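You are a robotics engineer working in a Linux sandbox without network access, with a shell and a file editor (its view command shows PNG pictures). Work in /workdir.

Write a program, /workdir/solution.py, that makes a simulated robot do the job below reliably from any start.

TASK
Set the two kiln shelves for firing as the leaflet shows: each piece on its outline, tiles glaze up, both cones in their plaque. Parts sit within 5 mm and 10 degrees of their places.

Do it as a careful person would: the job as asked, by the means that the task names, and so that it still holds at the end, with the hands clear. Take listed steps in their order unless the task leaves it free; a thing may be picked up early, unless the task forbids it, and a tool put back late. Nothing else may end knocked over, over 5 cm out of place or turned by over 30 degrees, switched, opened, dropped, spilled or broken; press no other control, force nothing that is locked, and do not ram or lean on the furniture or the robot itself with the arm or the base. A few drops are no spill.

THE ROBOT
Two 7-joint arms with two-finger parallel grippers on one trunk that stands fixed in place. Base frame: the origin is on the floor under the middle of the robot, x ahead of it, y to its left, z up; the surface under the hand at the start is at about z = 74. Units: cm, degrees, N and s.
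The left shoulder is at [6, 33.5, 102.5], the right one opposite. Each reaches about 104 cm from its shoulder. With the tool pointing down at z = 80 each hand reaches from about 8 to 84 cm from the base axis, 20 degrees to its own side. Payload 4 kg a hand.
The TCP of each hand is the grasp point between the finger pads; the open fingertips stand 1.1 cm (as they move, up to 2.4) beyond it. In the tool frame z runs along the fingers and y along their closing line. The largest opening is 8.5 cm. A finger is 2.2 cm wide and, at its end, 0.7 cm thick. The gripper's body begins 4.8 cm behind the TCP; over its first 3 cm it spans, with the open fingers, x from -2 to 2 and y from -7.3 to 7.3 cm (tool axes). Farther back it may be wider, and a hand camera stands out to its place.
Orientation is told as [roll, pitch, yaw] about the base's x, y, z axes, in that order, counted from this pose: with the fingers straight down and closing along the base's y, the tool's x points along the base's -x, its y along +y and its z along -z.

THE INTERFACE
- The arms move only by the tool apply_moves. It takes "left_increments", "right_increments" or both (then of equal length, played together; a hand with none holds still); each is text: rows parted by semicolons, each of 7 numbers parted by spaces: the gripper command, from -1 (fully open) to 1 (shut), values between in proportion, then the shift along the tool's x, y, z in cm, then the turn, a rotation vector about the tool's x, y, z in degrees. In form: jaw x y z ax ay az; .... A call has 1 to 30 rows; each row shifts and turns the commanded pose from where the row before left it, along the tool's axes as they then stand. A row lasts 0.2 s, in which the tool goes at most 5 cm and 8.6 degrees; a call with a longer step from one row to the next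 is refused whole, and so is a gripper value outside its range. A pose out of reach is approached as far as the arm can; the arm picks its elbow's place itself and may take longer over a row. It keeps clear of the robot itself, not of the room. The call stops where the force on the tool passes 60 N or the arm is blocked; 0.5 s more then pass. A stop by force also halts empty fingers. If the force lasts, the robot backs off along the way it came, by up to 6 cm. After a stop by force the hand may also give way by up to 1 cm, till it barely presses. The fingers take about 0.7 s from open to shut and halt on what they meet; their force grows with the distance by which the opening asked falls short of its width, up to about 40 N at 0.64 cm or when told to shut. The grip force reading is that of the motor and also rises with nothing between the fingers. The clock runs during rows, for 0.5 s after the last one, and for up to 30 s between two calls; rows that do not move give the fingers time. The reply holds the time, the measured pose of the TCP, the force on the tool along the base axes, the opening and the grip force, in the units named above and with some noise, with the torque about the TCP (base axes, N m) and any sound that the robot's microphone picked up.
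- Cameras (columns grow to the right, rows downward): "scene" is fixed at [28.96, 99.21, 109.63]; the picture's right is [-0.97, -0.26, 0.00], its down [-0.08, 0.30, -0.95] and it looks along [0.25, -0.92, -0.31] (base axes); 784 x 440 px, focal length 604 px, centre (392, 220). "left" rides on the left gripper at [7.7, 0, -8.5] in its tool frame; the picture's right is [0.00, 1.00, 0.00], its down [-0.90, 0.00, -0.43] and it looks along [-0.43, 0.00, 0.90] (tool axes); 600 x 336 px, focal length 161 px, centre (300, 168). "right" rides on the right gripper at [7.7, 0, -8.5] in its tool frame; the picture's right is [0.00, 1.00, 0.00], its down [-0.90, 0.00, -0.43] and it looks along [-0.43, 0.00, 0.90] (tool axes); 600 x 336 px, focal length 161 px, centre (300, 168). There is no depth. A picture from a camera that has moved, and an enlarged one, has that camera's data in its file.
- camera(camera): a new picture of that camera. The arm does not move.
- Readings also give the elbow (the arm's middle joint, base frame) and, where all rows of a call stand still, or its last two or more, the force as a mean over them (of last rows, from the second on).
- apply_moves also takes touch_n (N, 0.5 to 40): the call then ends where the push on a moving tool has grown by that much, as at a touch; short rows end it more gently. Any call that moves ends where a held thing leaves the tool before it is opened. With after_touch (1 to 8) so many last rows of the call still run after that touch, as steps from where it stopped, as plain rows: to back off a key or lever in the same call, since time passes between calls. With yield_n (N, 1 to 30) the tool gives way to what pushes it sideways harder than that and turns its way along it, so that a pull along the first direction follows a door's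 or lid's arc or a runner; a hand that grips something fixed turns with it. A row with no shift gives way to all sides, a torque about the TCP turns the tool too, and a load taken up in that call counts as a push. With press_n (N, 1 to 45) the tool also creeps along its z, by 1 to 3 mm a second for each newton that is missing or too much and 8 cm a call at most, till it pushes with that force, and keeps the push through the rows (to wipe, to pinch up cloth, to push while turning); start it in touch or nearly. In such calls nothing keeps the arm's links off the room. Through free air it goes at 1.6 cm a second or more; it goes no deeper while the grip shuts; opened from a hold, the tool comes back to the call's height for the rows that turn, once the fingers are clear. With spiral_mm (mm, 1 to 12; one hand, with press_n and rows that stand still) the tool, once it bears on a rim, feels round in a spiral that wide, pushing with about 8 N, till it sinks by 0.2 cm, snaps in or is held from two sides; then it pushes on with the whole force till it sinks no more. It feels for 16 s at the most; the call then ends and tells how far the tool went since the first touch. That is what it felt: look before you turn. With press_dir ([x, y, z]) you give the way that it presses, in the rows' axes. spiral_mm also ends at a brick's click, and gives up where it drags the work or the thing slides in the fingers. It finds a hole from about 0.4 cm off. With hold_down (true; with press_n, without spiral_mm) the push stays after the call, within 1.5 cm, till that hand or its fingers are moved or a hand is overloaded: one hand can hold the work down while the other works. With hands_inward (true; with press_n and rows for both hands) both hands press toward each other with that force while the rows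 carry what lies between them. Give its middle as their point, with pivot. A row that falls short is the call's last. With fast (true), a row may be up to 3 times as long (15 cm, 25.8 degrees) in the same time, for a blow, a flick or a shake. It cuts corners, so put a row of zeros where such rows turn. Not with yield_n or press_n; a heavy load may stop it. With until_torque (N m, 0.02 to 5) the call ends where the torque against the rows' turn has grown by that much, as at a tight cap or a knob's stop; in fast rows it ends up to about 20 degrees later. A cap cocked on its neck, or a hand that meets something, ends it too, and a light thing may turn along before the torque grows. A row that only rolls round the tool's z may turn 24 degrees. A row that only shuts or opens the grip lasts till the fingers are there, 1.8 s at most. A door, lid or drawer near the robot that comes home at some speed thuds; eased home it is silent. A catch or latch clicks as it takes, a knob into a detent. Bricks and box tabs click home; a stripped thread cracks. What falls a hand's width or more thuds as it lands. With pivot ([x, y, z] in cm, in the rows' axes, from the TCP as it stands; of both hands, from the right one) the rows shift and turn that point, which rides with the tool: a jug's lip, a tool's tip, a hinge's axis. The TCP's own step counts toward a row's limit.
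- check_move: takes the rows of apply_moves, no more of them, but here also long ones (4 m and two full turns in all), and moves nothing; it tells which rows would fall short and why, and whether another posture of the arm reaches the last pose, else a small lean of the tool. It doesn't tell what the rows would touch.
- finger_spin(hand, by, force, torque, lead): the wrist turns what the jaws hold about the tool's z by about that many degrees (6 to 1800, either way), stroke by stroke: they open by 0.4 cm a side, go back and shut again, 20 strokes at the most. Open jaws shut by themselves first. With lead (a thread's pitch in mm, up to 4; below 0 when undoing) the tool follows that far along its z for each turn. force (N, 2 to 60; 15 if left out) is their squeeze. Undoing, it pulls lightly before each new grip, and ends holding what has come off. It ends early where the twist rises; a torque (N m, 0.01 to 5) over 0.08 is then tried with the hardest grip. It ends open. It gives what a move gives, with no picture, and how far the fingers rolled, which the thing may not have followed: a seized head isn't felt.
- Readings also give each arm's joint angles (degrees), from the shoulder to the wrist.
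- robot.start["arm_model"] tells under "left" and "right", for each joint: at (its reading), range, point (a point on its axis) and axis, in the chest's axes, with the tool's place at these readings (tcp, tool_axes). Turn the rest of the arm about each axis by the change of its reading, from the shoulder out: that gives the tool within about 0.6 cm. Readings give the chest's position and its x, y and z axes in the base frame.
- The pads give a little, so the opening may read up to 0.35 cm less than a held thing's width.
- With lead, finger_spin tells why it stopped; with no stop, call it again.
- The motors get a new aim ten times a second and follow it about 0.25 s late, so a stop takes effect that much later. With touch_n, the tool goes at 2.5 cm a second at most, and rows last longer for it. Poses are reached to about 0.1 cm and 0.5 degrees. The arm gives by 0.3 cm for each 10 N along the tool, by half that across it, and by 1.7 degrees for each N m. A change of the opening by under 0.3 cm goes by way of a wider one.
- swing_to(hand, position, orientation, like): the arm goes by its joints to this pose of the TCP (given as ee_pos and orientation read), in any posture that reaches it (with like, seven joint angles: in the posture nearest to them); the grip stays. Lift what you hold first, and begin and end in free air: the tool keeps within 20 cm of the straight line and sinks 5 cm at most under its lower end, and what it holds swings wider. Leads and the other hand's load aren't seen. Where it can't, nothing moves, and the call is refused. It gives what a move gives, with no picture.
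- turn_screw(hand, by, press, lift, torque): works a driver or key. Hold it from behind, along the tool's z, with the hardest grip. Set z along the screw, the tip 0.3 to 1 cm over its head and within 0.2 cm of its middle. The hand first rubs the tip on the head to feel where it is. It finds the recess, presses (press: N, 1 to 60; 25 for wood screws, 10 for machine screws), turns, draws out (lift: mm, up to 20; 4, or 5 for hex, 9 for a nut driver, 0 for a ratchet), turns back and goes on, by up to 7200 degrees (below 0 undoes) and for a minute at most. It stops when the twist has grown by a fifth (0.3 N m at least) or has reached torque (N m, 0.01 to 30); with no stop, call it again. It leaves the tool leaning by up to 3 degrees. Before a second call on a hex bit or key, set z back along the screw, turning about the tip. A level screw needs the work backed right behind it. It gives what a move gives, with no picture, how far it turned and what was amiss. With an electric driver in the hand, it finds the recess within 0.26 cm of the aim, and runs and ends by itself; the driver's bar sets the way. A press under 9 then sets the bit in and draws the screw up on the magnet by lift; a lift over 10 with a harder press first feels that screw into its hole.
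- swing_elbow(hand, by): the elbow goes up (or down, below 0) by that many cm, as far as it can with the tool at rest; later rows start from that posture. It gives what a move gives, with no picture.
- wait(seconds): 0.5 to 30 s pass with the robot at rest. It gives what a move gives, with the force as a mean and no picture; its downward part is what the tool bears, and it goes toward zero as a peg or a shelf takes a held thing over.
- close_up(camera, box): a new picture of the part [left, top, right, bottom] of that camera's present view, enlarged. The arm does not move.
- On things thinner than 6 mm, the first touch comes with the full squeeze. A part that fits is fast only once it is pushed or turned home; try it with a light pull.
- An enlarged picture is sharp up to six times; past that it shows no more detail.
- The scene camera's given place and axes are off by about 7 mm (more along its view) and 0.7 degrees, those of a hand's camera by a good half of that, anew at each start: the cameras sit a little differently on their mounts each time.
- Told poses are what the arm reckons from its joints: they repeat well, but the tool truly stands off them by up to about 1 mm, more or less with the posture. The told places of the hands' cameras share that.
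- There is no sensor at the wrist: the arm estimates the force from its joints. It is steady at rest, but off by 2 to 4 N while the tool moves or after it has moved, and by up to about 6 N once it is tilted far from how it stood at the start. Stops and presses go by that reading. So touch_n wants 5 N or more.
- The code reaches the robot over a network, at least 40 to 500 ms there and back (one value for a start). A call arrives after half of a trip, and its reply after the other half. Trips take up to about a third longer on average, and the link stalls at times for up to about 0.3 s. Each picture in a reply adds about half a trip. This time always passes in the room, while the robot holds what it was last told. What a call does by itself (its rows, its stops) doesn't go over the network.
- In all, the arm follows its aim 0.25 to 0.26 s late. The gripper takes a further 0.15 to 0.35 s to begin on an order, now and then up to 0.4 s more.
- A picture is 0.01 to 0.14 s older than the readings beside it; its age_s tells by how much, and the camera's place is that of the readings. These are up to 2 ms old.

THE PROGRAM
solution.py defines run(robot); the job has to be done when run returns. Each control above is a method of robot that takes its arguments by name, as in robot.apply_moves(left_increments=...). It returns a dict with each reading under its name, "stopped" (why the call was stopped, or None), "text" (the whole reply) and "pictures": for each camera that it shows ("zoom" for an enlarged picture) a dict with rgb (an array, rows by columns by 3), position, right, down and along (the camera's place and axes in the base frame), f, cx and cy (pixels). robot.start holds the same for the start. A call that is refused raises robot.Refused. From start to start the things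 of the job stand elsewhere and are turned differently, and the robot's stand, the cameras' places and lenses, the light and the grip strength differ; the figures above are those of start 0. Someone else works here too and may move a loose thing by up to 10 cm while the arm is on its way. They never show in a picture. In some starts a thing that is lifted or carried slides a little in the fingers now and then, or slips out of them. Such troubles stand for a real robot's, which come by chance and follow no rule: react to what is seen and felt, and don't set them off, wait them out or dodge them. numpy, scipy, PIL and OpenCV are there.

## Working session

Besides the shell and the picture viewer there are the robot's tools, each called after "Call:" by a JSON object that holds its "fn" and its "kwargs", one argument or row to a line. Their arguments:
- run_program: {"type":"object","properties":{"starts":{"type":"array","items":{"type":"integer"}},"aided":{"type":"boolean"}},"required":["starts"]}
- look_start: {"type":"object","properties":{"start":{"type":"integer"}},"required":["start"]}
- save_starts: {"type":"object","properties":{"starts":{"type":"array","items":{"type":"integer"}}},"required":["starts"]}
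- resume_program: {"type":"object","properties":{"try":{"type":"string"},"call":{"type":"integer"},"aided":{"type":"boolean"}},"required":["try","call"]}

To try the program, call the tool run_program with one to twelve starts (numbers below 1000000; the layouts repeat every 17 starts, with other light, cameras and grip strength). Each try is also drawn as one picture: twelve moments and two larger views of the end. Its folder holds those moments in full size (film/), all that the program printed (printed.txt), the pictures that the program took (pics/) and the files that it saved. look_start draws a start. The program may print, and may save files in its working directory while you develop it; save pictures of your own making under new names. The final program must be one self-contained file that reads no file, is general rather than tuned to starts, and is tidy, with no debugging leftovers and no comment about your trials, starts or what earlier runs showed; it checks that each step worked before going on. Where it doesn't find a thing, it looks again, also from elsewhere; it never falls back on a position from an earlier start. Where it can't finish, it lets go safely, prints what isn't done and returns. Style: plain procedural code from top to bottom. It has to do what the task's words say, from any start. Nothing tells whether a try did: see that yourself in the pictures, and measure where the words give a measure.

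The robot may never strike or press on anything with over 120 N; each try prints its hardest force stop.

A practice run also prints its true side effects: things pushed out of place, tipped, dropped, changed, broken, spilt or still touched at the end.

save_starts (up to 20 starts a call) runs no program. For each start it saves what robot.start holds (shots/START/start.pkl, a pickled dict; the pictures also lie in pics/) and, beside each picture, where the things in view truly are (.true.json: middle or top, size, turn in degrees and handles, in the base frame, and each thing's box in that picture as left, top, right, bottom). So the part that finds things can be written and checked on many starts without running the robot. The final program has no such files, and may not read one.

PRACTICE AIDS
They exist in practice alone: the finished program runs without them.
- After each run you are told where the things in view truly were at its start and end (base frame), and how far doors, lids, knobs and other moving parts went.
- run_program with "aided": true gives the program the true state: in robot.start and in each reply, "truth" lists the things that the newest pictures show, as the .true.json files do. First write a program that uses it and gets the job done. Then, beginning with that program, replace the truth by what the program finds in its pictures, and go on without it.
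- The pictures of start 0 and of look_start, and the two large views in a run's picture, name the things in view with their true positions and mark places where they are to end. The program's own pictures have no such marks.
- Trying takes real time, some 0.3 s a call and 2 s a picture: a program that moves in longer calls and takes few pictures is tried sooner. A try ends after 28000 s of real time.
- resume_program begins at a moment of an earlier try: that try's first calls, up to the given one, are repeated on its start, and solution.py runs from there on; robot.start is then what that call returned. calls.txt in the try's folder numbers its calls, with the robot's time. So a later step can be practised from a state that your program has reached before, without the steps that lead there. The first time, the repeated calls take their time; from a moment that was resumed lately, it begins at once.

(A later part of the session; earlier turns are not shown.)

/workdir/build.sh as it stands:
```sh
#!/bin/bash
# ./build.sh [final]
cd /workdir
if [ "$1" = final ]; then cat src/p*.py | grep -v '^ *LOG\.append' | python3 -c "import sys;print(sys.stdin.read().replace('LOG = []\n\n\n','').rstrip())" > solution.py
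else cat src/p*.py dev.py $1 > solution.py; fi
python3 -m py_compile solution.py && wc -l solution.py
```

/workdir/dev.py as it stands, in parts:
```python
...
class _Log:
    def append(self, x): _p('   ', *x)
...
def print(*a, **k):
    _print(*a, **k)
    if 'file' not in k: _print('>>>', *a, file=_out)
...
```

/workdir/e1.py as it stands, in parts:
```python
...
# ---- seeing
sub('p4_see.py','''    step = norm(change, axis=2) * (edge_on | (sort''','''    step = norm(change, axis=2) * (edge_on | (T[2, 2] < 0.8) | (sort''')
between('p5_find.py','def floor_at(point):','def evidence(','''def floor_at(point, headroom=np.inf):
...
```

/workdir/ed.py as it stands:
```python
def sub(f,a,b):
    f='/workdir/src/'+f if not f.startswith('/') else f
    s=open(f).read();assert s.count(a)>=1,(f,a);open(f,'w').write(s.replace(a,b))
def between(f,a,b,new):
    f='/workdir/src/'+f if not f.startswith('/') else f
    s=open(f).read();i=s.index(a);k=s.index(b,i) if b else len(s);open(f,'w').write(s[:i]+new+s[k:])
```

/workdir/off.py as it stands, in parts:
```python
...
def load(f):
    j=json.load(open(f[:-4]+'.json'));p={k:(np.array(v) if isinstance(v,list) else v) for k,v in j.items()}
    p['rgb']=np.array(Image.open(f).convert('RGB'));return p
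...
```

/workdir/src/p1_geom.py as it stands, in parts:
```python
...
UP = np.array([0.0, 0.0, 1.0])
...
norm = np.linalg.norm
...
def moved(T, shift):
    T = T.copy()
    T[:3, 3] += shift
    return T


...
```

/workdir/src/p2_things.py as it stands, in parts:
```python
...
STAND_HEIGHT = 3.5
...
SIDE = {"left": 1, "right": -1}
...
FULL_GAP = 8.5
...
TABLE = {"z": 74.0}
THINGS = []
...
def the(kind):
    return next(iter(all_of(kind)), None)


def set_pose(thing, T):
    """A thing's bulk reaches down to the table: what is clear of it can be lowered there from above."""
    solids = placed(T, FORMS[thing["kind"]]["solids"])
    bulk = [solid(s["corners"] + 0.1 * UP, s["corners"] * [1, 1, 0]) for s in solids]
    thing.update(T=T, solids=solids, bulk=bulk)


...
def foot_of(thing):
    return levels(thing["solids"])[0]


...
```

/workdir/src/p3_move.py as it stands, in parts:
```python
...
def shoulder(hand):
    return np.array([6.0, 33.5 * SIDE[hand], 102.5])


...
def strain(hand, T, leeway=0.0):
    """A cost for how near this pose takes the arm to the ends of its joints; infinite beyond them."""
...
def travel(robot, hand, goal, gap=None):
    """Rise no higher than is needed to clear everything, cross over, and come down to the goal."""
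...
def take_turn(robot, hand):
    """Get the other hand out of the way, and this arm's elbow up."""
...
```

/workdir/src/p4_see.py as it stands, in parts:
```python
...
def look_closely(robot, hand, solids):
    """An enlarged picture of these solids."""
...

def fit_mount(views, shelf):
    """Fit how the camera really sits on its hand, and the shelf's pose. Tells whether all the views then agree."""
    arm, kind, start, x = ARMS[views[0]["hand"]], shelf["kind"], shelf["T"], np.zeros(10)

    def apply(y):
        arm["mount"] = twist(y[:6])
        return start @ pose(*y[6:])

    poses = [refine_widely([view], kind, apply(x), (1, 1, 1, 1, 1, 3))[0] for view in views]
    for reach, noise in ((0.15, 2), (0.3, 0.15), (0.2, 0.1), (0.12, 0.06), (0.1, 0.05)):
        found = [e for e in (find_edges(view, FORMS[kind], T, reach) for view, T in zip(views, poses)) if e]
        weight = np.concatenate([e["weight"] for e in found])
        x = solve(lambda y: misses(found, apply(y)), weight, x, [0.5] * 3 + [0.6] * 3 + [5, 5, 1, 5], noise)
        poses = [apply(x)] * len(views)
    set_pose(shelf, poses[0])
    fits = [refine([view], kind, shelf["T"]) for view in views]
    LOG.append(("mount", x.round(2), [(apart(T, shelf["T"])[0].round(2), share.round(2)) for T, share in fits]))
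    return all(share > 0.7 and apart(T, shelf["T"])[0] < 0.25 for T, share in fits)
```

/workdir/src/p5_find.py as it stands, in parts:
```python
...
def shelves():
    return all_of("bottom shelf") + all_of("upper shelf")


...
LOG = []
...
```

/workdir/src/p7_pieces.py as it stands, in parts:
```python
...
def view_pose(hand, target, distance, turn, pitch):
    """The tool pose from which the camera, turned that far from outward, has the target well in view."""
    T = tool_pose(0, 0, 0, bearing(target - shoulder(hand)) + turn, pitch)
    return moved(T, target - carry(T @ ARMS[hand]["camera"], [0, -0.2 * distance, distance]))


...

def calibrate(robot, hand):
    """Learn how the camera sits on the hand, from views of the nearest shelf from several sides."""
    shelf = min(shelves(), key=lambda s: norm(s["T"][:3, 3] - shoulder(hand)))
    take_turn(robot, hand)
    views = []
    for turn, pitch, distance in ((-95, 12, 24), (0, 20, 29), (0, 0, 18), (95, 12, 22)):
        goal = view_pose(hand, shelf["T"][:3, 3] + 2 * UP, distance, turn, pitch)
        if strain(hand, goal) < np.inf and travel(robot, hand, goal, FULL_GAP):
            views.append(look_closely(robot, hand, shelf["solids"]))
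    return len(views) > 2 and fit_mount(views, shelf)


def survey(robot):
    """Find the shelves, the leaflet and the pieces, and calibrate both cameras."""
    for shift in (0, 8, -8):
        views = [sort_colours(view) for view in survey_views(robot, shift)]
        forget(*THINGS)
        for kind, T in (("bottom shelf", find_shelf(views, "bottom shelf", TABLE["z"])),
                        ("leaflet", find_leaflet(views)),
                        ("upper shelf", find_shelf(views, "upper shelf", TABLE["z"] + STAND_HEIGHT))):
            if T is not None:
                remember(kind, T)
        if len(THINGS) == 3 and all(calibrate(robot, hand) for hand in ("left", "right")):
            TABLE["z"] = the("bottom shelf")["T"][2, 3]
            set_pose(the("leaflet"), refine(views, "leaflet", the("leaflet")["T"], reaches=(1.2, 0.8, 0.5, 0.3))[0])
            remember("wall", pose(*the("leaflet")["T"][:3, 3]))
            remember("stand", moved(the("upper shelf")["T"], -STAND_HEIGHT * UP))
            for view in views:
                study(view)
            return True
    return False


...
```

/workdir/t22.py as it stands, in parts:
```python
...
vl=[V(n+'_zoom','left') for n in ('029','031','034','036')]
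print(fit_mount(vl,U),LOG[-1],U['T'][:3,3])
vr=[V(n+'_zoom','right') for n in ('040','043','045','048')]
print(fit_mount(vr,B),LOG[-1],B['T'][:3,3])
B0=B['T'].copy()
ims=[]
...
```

```bash
cd /workdir && for s in 038_start62 038_start54 038_start60 038_start55; do echo "== $s"; awk '/seat plaque/&&!a{a=1;print} /in hand cone/{b=1} b&&/in hand cone|measure plaque|lowered to|seat cone|inspect plaque|n[25] \[/{print substr($0,1,150)} /inspect plaque/{exit}' runs/$s/log.txt | sed 's/ j\[.*//'; grep -m1 -B4 "seat plaque" runs/$s/log.txt | grep "measure plaque"; done
```

```text
== 038_start62
    seat plaque 0 [0.17 0.27]
    in hand cone [ 0.06  0.01  0.02 -0.01 -0.   -0.02] 0.84 1.54
    measure plaque [ 58.23 -14.88  82.78] [0.02 0.02 0.95]
345 apply_moves  656.7 left n2 [55.07, -14.84, 88.25] [0.2, 12.4, 179.8] gap 2.20 F[-1.1, -0.1, -1.6]
346 apply_moves  658.6 left n5 [55.02, -14.91, 86.97] [-0.3, 11.7, -179.9] gap 2.20 F[-2.1, -0.7, -0.1]
    lowered to [ 0.03 -0.04  0.01]
    measure plaque [ 58.11 -14.87  82.78] [0.12 0.6  0.61]
    seat cone 0 [0.07 0.78]
    in hand cone [ 0.13  0.02  0.01 -0.01  0.03 -0.03] 0.59 1.07
    measure plaque [ 58.17 -14.87  82.78] [0.06 0.76 0.87]
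358 apply_moves  683.0 left n2 [60.18, -14.86, 88.1] [0.0, 21.9, 179.7] gap 2.20 F[-0.7, -1.5, -0.6]
359 apply_moves  684.9 left n5 [60.12, -14.79, 86.98] [0.0, 21.9, 179.7] gap 2.20 F[-0.9, -0.8, 0.8]
    lowered to [-0.04  0.06  0.01]
    measure plaque [ 58.07 -15.05  82.78] [0.21 1.97 0.6 ]
    seat cone 1 [0.37 1.83]
364 apply_moves  691.6 left n5 [60.1, -14.82, 93.47] [0.0, 21.9, 179.7] gap 3.60 F[-0.2, -1.8, -1.0]
369 apply_moves  701.1 left n5 [60.18, -15.15, 88.79] [-0.4, 22.2, 178.0] gap 2.20 F[-0.5, -0.6, -0.8]
    in hand cone [ 0.16  0.02  0.03  0.01 -0.02 -0.  ] 0.69 1.18
    measure plaque [ 57.99 -15.09  82.78] [0.09 2.2  0.78]
371 apply_moves  703.7 left n2 [59.95, -15.06, 88.21] [0.1, 21.9, -180.0] gap 2.20 F[-1.9, -0.9, 0.1]
372 apply_moves  705.5 left n5 [59.97, -15.11, 87.06] [-0.2, 22.2, -179.6] gap 2.20 F[-1.0, -1.6, 1.7]
    lowered to [ 0.03 -0.04  0.09]
    measure plaque [ 57.95 -14.94  82.78] [0.16 0.26 0.68]
    seat cone 1 [0.13 0.6 ]
    inspect plaque 0 0.74 False [0.46 0.28]
    measure plaque [ 58.26 -14.86  82.78] [0.   0.28 0.93]
== 038_start54
    seat plaque 0 [0.12 0.02]
    in hand cone [-0.12  0.07  0.    0.01  0.02 -0.13] 0.78 1.45
    measure plaque [32.19 -6.44 82.7 ] [0.16 0.31 0.87]
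437 apply_moves  749.1 left n2 [29.49, -5.87, 87.92] [0.1, 0.0, 170.5] gap 2.18 F[-1.3, -0.8, 1.5]
438 apply_moves  750.7 left n5 [29.59, -5.92, 86.69] [0.0, 0.0, 170.0] gap 2.18 F[-2.8, 1.2, 2.1]
    lowered to [ 0.03  0.01 -0.  ]
    measure plaque [32.34 -6.39 82.7 ] [0.17 0.5  0.65]
    seat cone 0 [0.1  0.51]
    in hand cone [-0.12  0.07  0.    0.01  0.02 -0.07] 0.77 1.47
    measure plaque [32.31 -6.43 82.7 ] [0.05 0.53 0.85]
450 apply_moves  771.8 left n2 [34.81, -6.77, 88.19] [0.1, 12.1, 170.4] gap 2.18 F[-1.7, 0.4, 1.8]
451 apply_moves  773.5 left n5 [34.8, -6.77, 86.95] [0.0, 11.7, 170.3] gap 2.18 F[-2.5, 0.8, 4.3]
    lowered to [-0.03  0.01  0.05]
    measure plaque [32.31 -6.46 82.7 ] [0.03 0.01 0.56]
    seat cone 1 [0.13 0.19]
    inspect plaque 0 0.89 False [0.36 0.22]
    measure plaque [32.14 -6.42 82.7 ] [0.03 0.22 0.93]
== 038_start60
    seat plaque 0 [0.12 0.08]
    in hand cone [ 0.    0.04  0.01 -0.03 -0.   -0.01] 0.93 1.8
    measure plaque [56.93 -8.78 82.8 ] [0.18 0.04 0.93]
361 apply_moves  556.7 left n2 [59.28, -8.61, 88.13] [0.0, 12.1, -178.0] gap 2.20 F[0.3, 0.4, -0.7]
362 apply_moves  558.3 left n5 [59.44, -8.65, 87.01] [0.0, 12.1, -177.5] gap 2.20 F[-0.1, 0.6, -0.6]
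    lowered to [0.09 0.01 0.04]
    measure plaque [57.09 -8.78 82.8 ] [0.16 1.31 0.61]
    seat cone 0 [0.08 2.34]
    in hand cone [-0.07  0.05  0.    0.04  0.05 -0.08] 0.81 1.47
    measure plaque [57.06 -8.83 82.8 ] [0.06 0.88 0.85]
374 apply_moves  580.6 left n2 [54.11, -8.95, 87.9] [0.2, 0.0, -0.1] gap 2.20 F[1.2, 1.4, -2.0]
375 apply_moves  582.2 left n5 [54.19, -8.88, 86.88] [0.2, -0.1, -0.1] gap 2.20 F[0.5, 0.5, 1.7]
    lowered to [0.   0.   0.09]
    measure plaque [57.11 -8.66 82.8 ] [0.18 2.13 0.69]
    seat cone 1 [0.04 1.4 ]
    inspect plaque 0 0.67 False [0.34 0.03]
    measure plaque [56.93 -8.72 82.8 ] [0.04 0.01 0.95]
== 038_start55
    seat plaque 0 [0.09 0.04]
    in hand cone [-0.19 -0.13 -0.01  0.01  0.02  0.07] 0.76 1.37
    measure plaque [ 45.89 -15.16  82.78] [0.1  0.   0.87]
375 apply_moves  680.5 left n2 [48.39, -13.52, 88.03] [-0.1, -0.3, -143.9] gap 2.21 F[0.4, -1.7, -0.4]
376 apply_moves  682.3 left n5 [48.39, -13.49, 86.79] [0.1, 0.1, -144.4] gap 2.21 F[0.2, 0.1, -0.6]
    lowered to [0.   0.02 0.02]
    measure plaque [ 45.91 -15.17  82.78] [0.02 0.77 0.67]
    seat cone 0 [0.09 0.09]
    in hand cone [ 0.09 -0.12  0.01  0.1  -0.04  0.1 ] 0.94 1.75
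    measure plaque [ 46.   -15.24  82.78] [0.12 0.16 0.89]
388 apply_moves  705.7 left n2 [43.45, -17.24, 88.09] [-0.1, 12.1, -144.5] gap 2.21 F[0.7, -1.7, 0.2]
389 apply_moves  707.5 left n5 [43.33, -17.24, 86.93] [0.3, 12.0, -144.7] gap 2.21 F[0.1, -1.3, 1.1]
    lowered to [-0.06 -0.01 -0.02]
    measure plaque [ 46.04 -15.29  82.78] [0.06 0.14 0.66]
    seat cone 1 [0.18 0.39]
    inspect plaque 0 0.8 False [0.3  0.51]
    measure plaque [ 45.9  -15.16  82.78] [0.09 0.33 0.61]
    measure plaque [ 45.9  -15.16  82.78] [0.   0.31 0.92]
```

```bash
cd /workdir && cat > t25.py <<'E'
import pickle,numpy as np,glob,re
np.set_printoptions(suppress=True,linewidth=200,precision=2)
rows=pickle.load(open('my/t23.pkl','rb'));A=[];C=[]
for d in sorted(glob.glob('runs/03[89]_start*')):
    t=open(d+'/log.txt').read();dz=dict(zip(('left','right'),[float(x.split()[8]) for x in re.findall(r'mount \[([^\]]*)\]',t)]))
    for h in dz:
        ih={}
        for m in re.finditer(r'close_up %s[^\n]*\n +in hand (\w+) \[([^\]]*)\]'%h,t): ih.setdefault(m.group(1),[]).append([float(x) for x in m.group(2).split()[:2]])
        z=[r[7][2] for r in rows if r[0]==d and r[4]==h]
        x=np.median(sum(ih.values(),[]),axis=0)
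        A.append((h=='left',dz[h],dz[h]-dz['right'],np.median(z),*x,*(np.mean(ih['cone'],axis=0) if 'cone' in ih else (np.nan,)*2)))
A=np.array(A,float)
for name,M in (('left',A[A[:,0]==1]),('right',A[A[:,0]==0])):
    print(name,'means',np.nanmean(M,0),'std',np.nanstd(M,0))
    for a,b in ((2,3),(1,4),(1,6)):
        m=~np.isnan(M[:,b])&~np.isnan(M[:,a])
        if m.sum()>5 and M[m,a].std()>0: print('  ',a,b,'fit',np.polyfit(M[m,a],M[m,b],1),'r',np.corrcoef(M[m,a],M[m,b])[0,1].round(2))
E
python3 t25.py; for r in 03{0,1,2,3,4,5,6,7}; do for d in runs/${r}_start*; do [ -n "$(find $d -maxdepth 1 -name 'tr*.pkl' -print -quit)" ] && grep -lq "in hand cone" $d/log.txt && echo -n "$d "; done; done
```

```text
left means [ 1.   -0.04  0.02  0.01  0.02 -0.   -0.04  0.  ] std [0.   0.08 0.09 0.1  0.09 0.05 0.09 0.05]
   2 3 fit [-1.09  0.03] r -0.99
   1 4 fit [-0.2   0.01] r -0.17
   1 6 fit [-0.37 -0.04] r -0.3
right means [ 0.   -0.06  0.    0.03  0.03 -0.01  0.03 -0.01] std [0.   0.04 0.   0.01 0.05 0.03 0.09 0.02]
   1 4 fit [-0.04  0.03] r -0.04
runs/031_start4 runs/031_start6 runs/032_start12 runs/032_start13 runs/032_start14 runs/032_start15 runs/033_start1 runs/033_start16 runs/033_start2 runs/033_start25 runs/033_start26 runs/033_start27 runs/033_start3 runs/033_start4 runs/033_start6 runs/033_start7 runs/034_start5 runs/035_start28 runs/036_start25 
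```

```bash
cd /workdir && python3 - <<'E'
import pickle,re,glob
d='runs/033_start1';L=open(d+'/log.txt').read().split('\n')
for i,l in enumerate(L):
    if 'in hand cone' in l:
        print(L[i-1][:60],l,L[i+1]);n=int(L[i-1].split()[0])
        tr=pickle.load(open(f'{d}/tr{n:03d}.pkl','rb'))
        for t in (tr if isinstance(tr,list) else sum(tr.values(),[])):
            if 'cone' in t['name'] or 'upper' in t['name']: print('   ',t)
E
for d in runs/03[1-6]_start*; do [ -n "$(find $d -maxdepth 1 -name 'tr*.pkl' -print -quit)" ] && echo -n "$d $(grep -c 'in hand cone' $d/log.txt); "; done
```

```text
    gain 0.03     in hand cone [ 0.01 -0.04 -0.01 -0.02  0.04  0.  ] 0.87 1.66     measure plaque [ 53.74 -11.04  82.84] [0.05 0.19 0.93]
runs/031_start0 0; runs/031_start1 0; runs/031_start2 0; runs/031_start3 0; runs/031_start4 1; runs/031_start5 0; runs/031_start6 1; runs/031_start7 0; runs/032_start10 0; runs/032_start11 0; runs/032_start12 2; runs/032_start13 4; runs/032_start14 41; runs/032_start15 3; runs/032_start8 0; runs/032_start9 0; runs/033_start1 2; runs/033_start16 3; runs/033_start2 2; runs/033_start25 2; runs/033_start26 5; runs/033_start27 2; runs/033_start28 0; runs/033_start3 2; runs/033_start4 2; runs/033_start5 0; runs/033_start6 2; runs/033_start7 3; runs/034_start5 2; runs/035_start28 3; runs/036_start25 4; Traceback (most recent call last):
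  File "<stdin>", line 5, in <module>
ValueError: invalid literal for int() with base 10: 'gain'
```

```bash
cd /workdir && python3 - <<'E'
from ed import *
between('p7_pieces.py','def calibrate(robot, hand):','def survey(robot):','''def shelf_views(robot, hand, shelf):
    """Enlarged pictures of the shelf from several sides."""
    take_turn(robot, hand)
    for turn, pitch, distance in ((-95, 12, 24), (0, 20, 29), (0, 0, 18), (95, 12, 22)):
        goal = view_pose(hand, shelf["T"][:3, 3] + 2 * UP, distance, turn, pitch)
        if strain(hand, goal) < np.inf and travel(robot, hand, goal, FULL_GAP):
            yield look_closely(robot, hand, shelf["solids"])


def calibrate(robot):
    """Learn from the nearest shelf how each camera sits on its hand, so that both see the table at one level."""
    sights, heights = [], []
    for hand in SIDE:
        shelf = min(shelves(), key=lambda s: norm(s["T"][:3, 3] - shoulder(hand)))
        views = list(shelf_views(robot, hand, shelf))
        if len(views) < 3 or not fit_mount(views, shelf, height_spread=1):
            return False
        sights.append((views, shelf))
        heights.append(foot_of(shelf) - STAND_HEIGHT * (shelf["kind"] == "upper shelf"))
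    TABLE["z"] = np.mean(heights)
    for shelf, height in zip(shelves(), (0, STAND_HEIGHT)):
        set_pose(shelf, moved(shelf["T"], (TABLE["z"] + height - foot_of(shelf)) * UP))
    return all(fit_mount(views, shelf, height_spread=0) for views, shelf in sights)


''')
sub('p7_pieces.py','''        if len(THINGS) == 3 and all(calibrate(robot, hand) for hand in ("left", "right")):
            TABLE["z"] = the("bottom shelf")["T"][2, 3]
''','''        if len(THINGS) == 3 and calibrate(robot):
''')
sub('p4_see.py','def fit_mount(views, shelf):','def fit_mount(views, shelf, height_spread):')
sub('p4_see.py','[5, 5, 1, 5], noise)','[5, 5, height_spread, 5], noise)')
E
sed -n '/^def shelf_views/,/^def look_around/p' src/p7_pieces.py
python3 - <<'E'
s=open('t22.py').read()
s=s.replace('fit_mount(vl,U)','fit_mount(vl,U,1)').replace('fit_mount(vr,B)','fit_mount(vr,B,1)').replace("B0=B['T'].copy()","""z=(foot_of(U)-3.5+foot_of(B))/2
for sh,h,vv in ((U,3.5,vl),(B,0,vr)):
    set_pose(sh,moved(sh['T'],(z+h-foot_of(sh))*UP));print(fit_mount(vv,sh,0),LOG[-1],sh['T'][:3,3])
B0=B['T'].copy()""")
open('t22.py','w').write(s)
E
python3 t22.py
```

```text
def shelf_views(robot, hand, shelf):
    """Enlarged pictures of the shelf from several sides."""
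    take_turn(robot, hand)
    for turn, pitch, distance in ((-95, 12, 24), (0, 20, 29), (0, 0, 18), (95, 12, 22)):
        goal = view_pose(hand, shelf["T"][:3, 3] + 2 * UP, distance, turn, pitch)
        if strain(hand, goal) < np.inf and travel(robot, hand, goal, FULL_GAP):
            yield look_closely(robot, hand, shelf["solids"])


def calibrate(robot):
    """Learn from the nearest shelf how each camera sits on its hand, so that both see the table at one level."""
    sights, heights = [], []
    for hand in SIDE:
        shelf = min(shelves(), key=lambda s: norm(s["T"][:3, 3] - shoulder(hand)))
        views = list(shelf_views(robot, hand, shelf))
        if len(views) < 3 or not fit_mount(views, shelf, height_spread=1):
            return False
        sights.append((views, shelf))
        heights.append(foot_of(shelf) - STAND_HEIGHT * (shelf["kind"] == "upper shelf"))
    TABLE["z"] = np.mean(heights)
    for shelf, height in zip(shelves(), (0, STAND_HEIGHT)):
        set_pose(shelf, moved(shelf["T"], (TABLE["z"] + height - foot_of(shelf)) * UP))
    return all(fit_mount(views, shelf, height_spread=0) for views, shelf in sights)


def survey(robot):
    """Find the shelves, the leaflet and the pieces, and calibrate both cameras."""
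    for shift in (0, 8, -8):
        views = [sort_colours(view) for view in survey_views(robot, shift)]
        forget(*THINGS)
        for kind, T in (("bottom shelf", find_shelf(views, "bottom shelf", TABLE["z"])),
                        ("leaflet", find_leaflet(views)),
                        ("upper shelf", find_shelf(views, "upper shelf", TABLE["z"] + STAND_HEIGHT))):
            if T is not None:
                remember(kind, T)
        if len(THINGS) == 3 and calibrate(robot):
            set_pose(the("leaflet"), refine(views, "leaflet", the("leaflet")["T"], reaches=(1.2, 0.8, 0.5, 0.3))[0])
            remember("wall", pose(*the("leaflet")["T"][:3, 3]))
            remember("stand", moved(the("upper shelf")["T"], -STAND_HEIGHT * UP))
            for view in views:
                study(view)
            return True
    return False


def look_around(robot, spot, width):
True ('mount', array([-0.09,  0.56, -0.89, -0.4 , -0.17, -0.23,  0.11, -0.02,  0.14, -0.73]), [(np.float64(0.01), np.float64(1.0)), (np.float64(0.01), np.float64(1.0)), (np.float64(0.01), np.float64(1.0)), (np.float64(0.01), np.float64(1.0))]) [56.56706626 17.09461225 77.63844954]
True ('mount', array([-0.45,  0.09,  0.12,  0.03,  0.07,  0.29, -0.03,  0.03, -0.14,  0.19]), [(np.float64(0.01), np.float64(1.0)), (np.float64(0.01), np.float64(1.0)), (np.float64(0.01), np.float64(1.0)), (np.float64(0.02), np.float64(1.0))]) [ 60.03180769 -15.27031498  73.86091784]
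True ('mount', array([-0.09,  0.44, -0.78, -0.58, -0.16, -0.25, -0.  ,  0.  ,  0.  ,  0.03]), [(np.float64(0.01), np.float64(1.0)), (np.float64(0.01), np.float64(1.0)), (np.float64(0.01), np.float64(1.0)), (np.float64(0.01), np.float64(1.0))]) [56.5673778  17.0953935  77.49968369]
True ('mount', array([-0.44,  0.18,  0.  ,  0.15,  0.06,  0.27,  0.  ,  0.  ,  0.  ,  0.02]), [(np.float64(0.01), np.float64(1.0)), (np.float64(0.02), np.float64(1.0)), (np.float64(0.01), np.float64(1.0)), (np.float64(0.02), np.float64(1.0))]) [ 60.03369146 -15.27112279  73.99968369]
208_right [-0.05 -0.05  0.    0.    0.   -0.05] 0.74 [ 0.01 -0.06 -0.04  0.12  0.13  0.  ] 0.84
213_right [-0.06 -0.03  0.    0.    0.   -0.08] 0.86 [-0.03 -0.03 -0.03  0.14  0.14 -0.05] 0.88
225_left [ 0.15 -0.16  0.    0.    0.   -0.11] 0.94 [ 0.13 -0.17  0.02 -0.12  0.04 -0.14] 0.94
229_left [ 0.16 -0.18  0.    0.    0.   -0.08] 0.93 [ 0.12 -0.18  0.06 -0.13  0.1  -0.12] 0.93
234_left [ 0.16 -0.16  0.    0.    0.   -0.11] 0.9 [ 0.12 -0.16  0.1  -0.11  0.21 -0.13] 0.89
244_left [ 0.25 -0.06  0.    0.    0.   -0.24] 0.88 [ 0.25 -0.12  0.07  0.14  0.13 -0.21] 0.87
247_left [ 0.27 -0.08  0.    0.    0.   -0.13] 0.87 [ 0.27 -0.13  0.1   0.01  0.17 -0.1 ] 0.89
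252_left [ 0.24 -0.1   0.    0.    0.   -0.26] 0.89 [ 0.25 -0.11 -0.02  0.25 -0.21 -0.28] 0.88
265_right [0.03 0.03 0.   0.   0.   0.08] 0.66 [0.05 0.02 0.03 0.19 0.14 0.02] 0.67
```

```bash
cd /workdir && ./build.sh
```

```text
2132 solution.py
```

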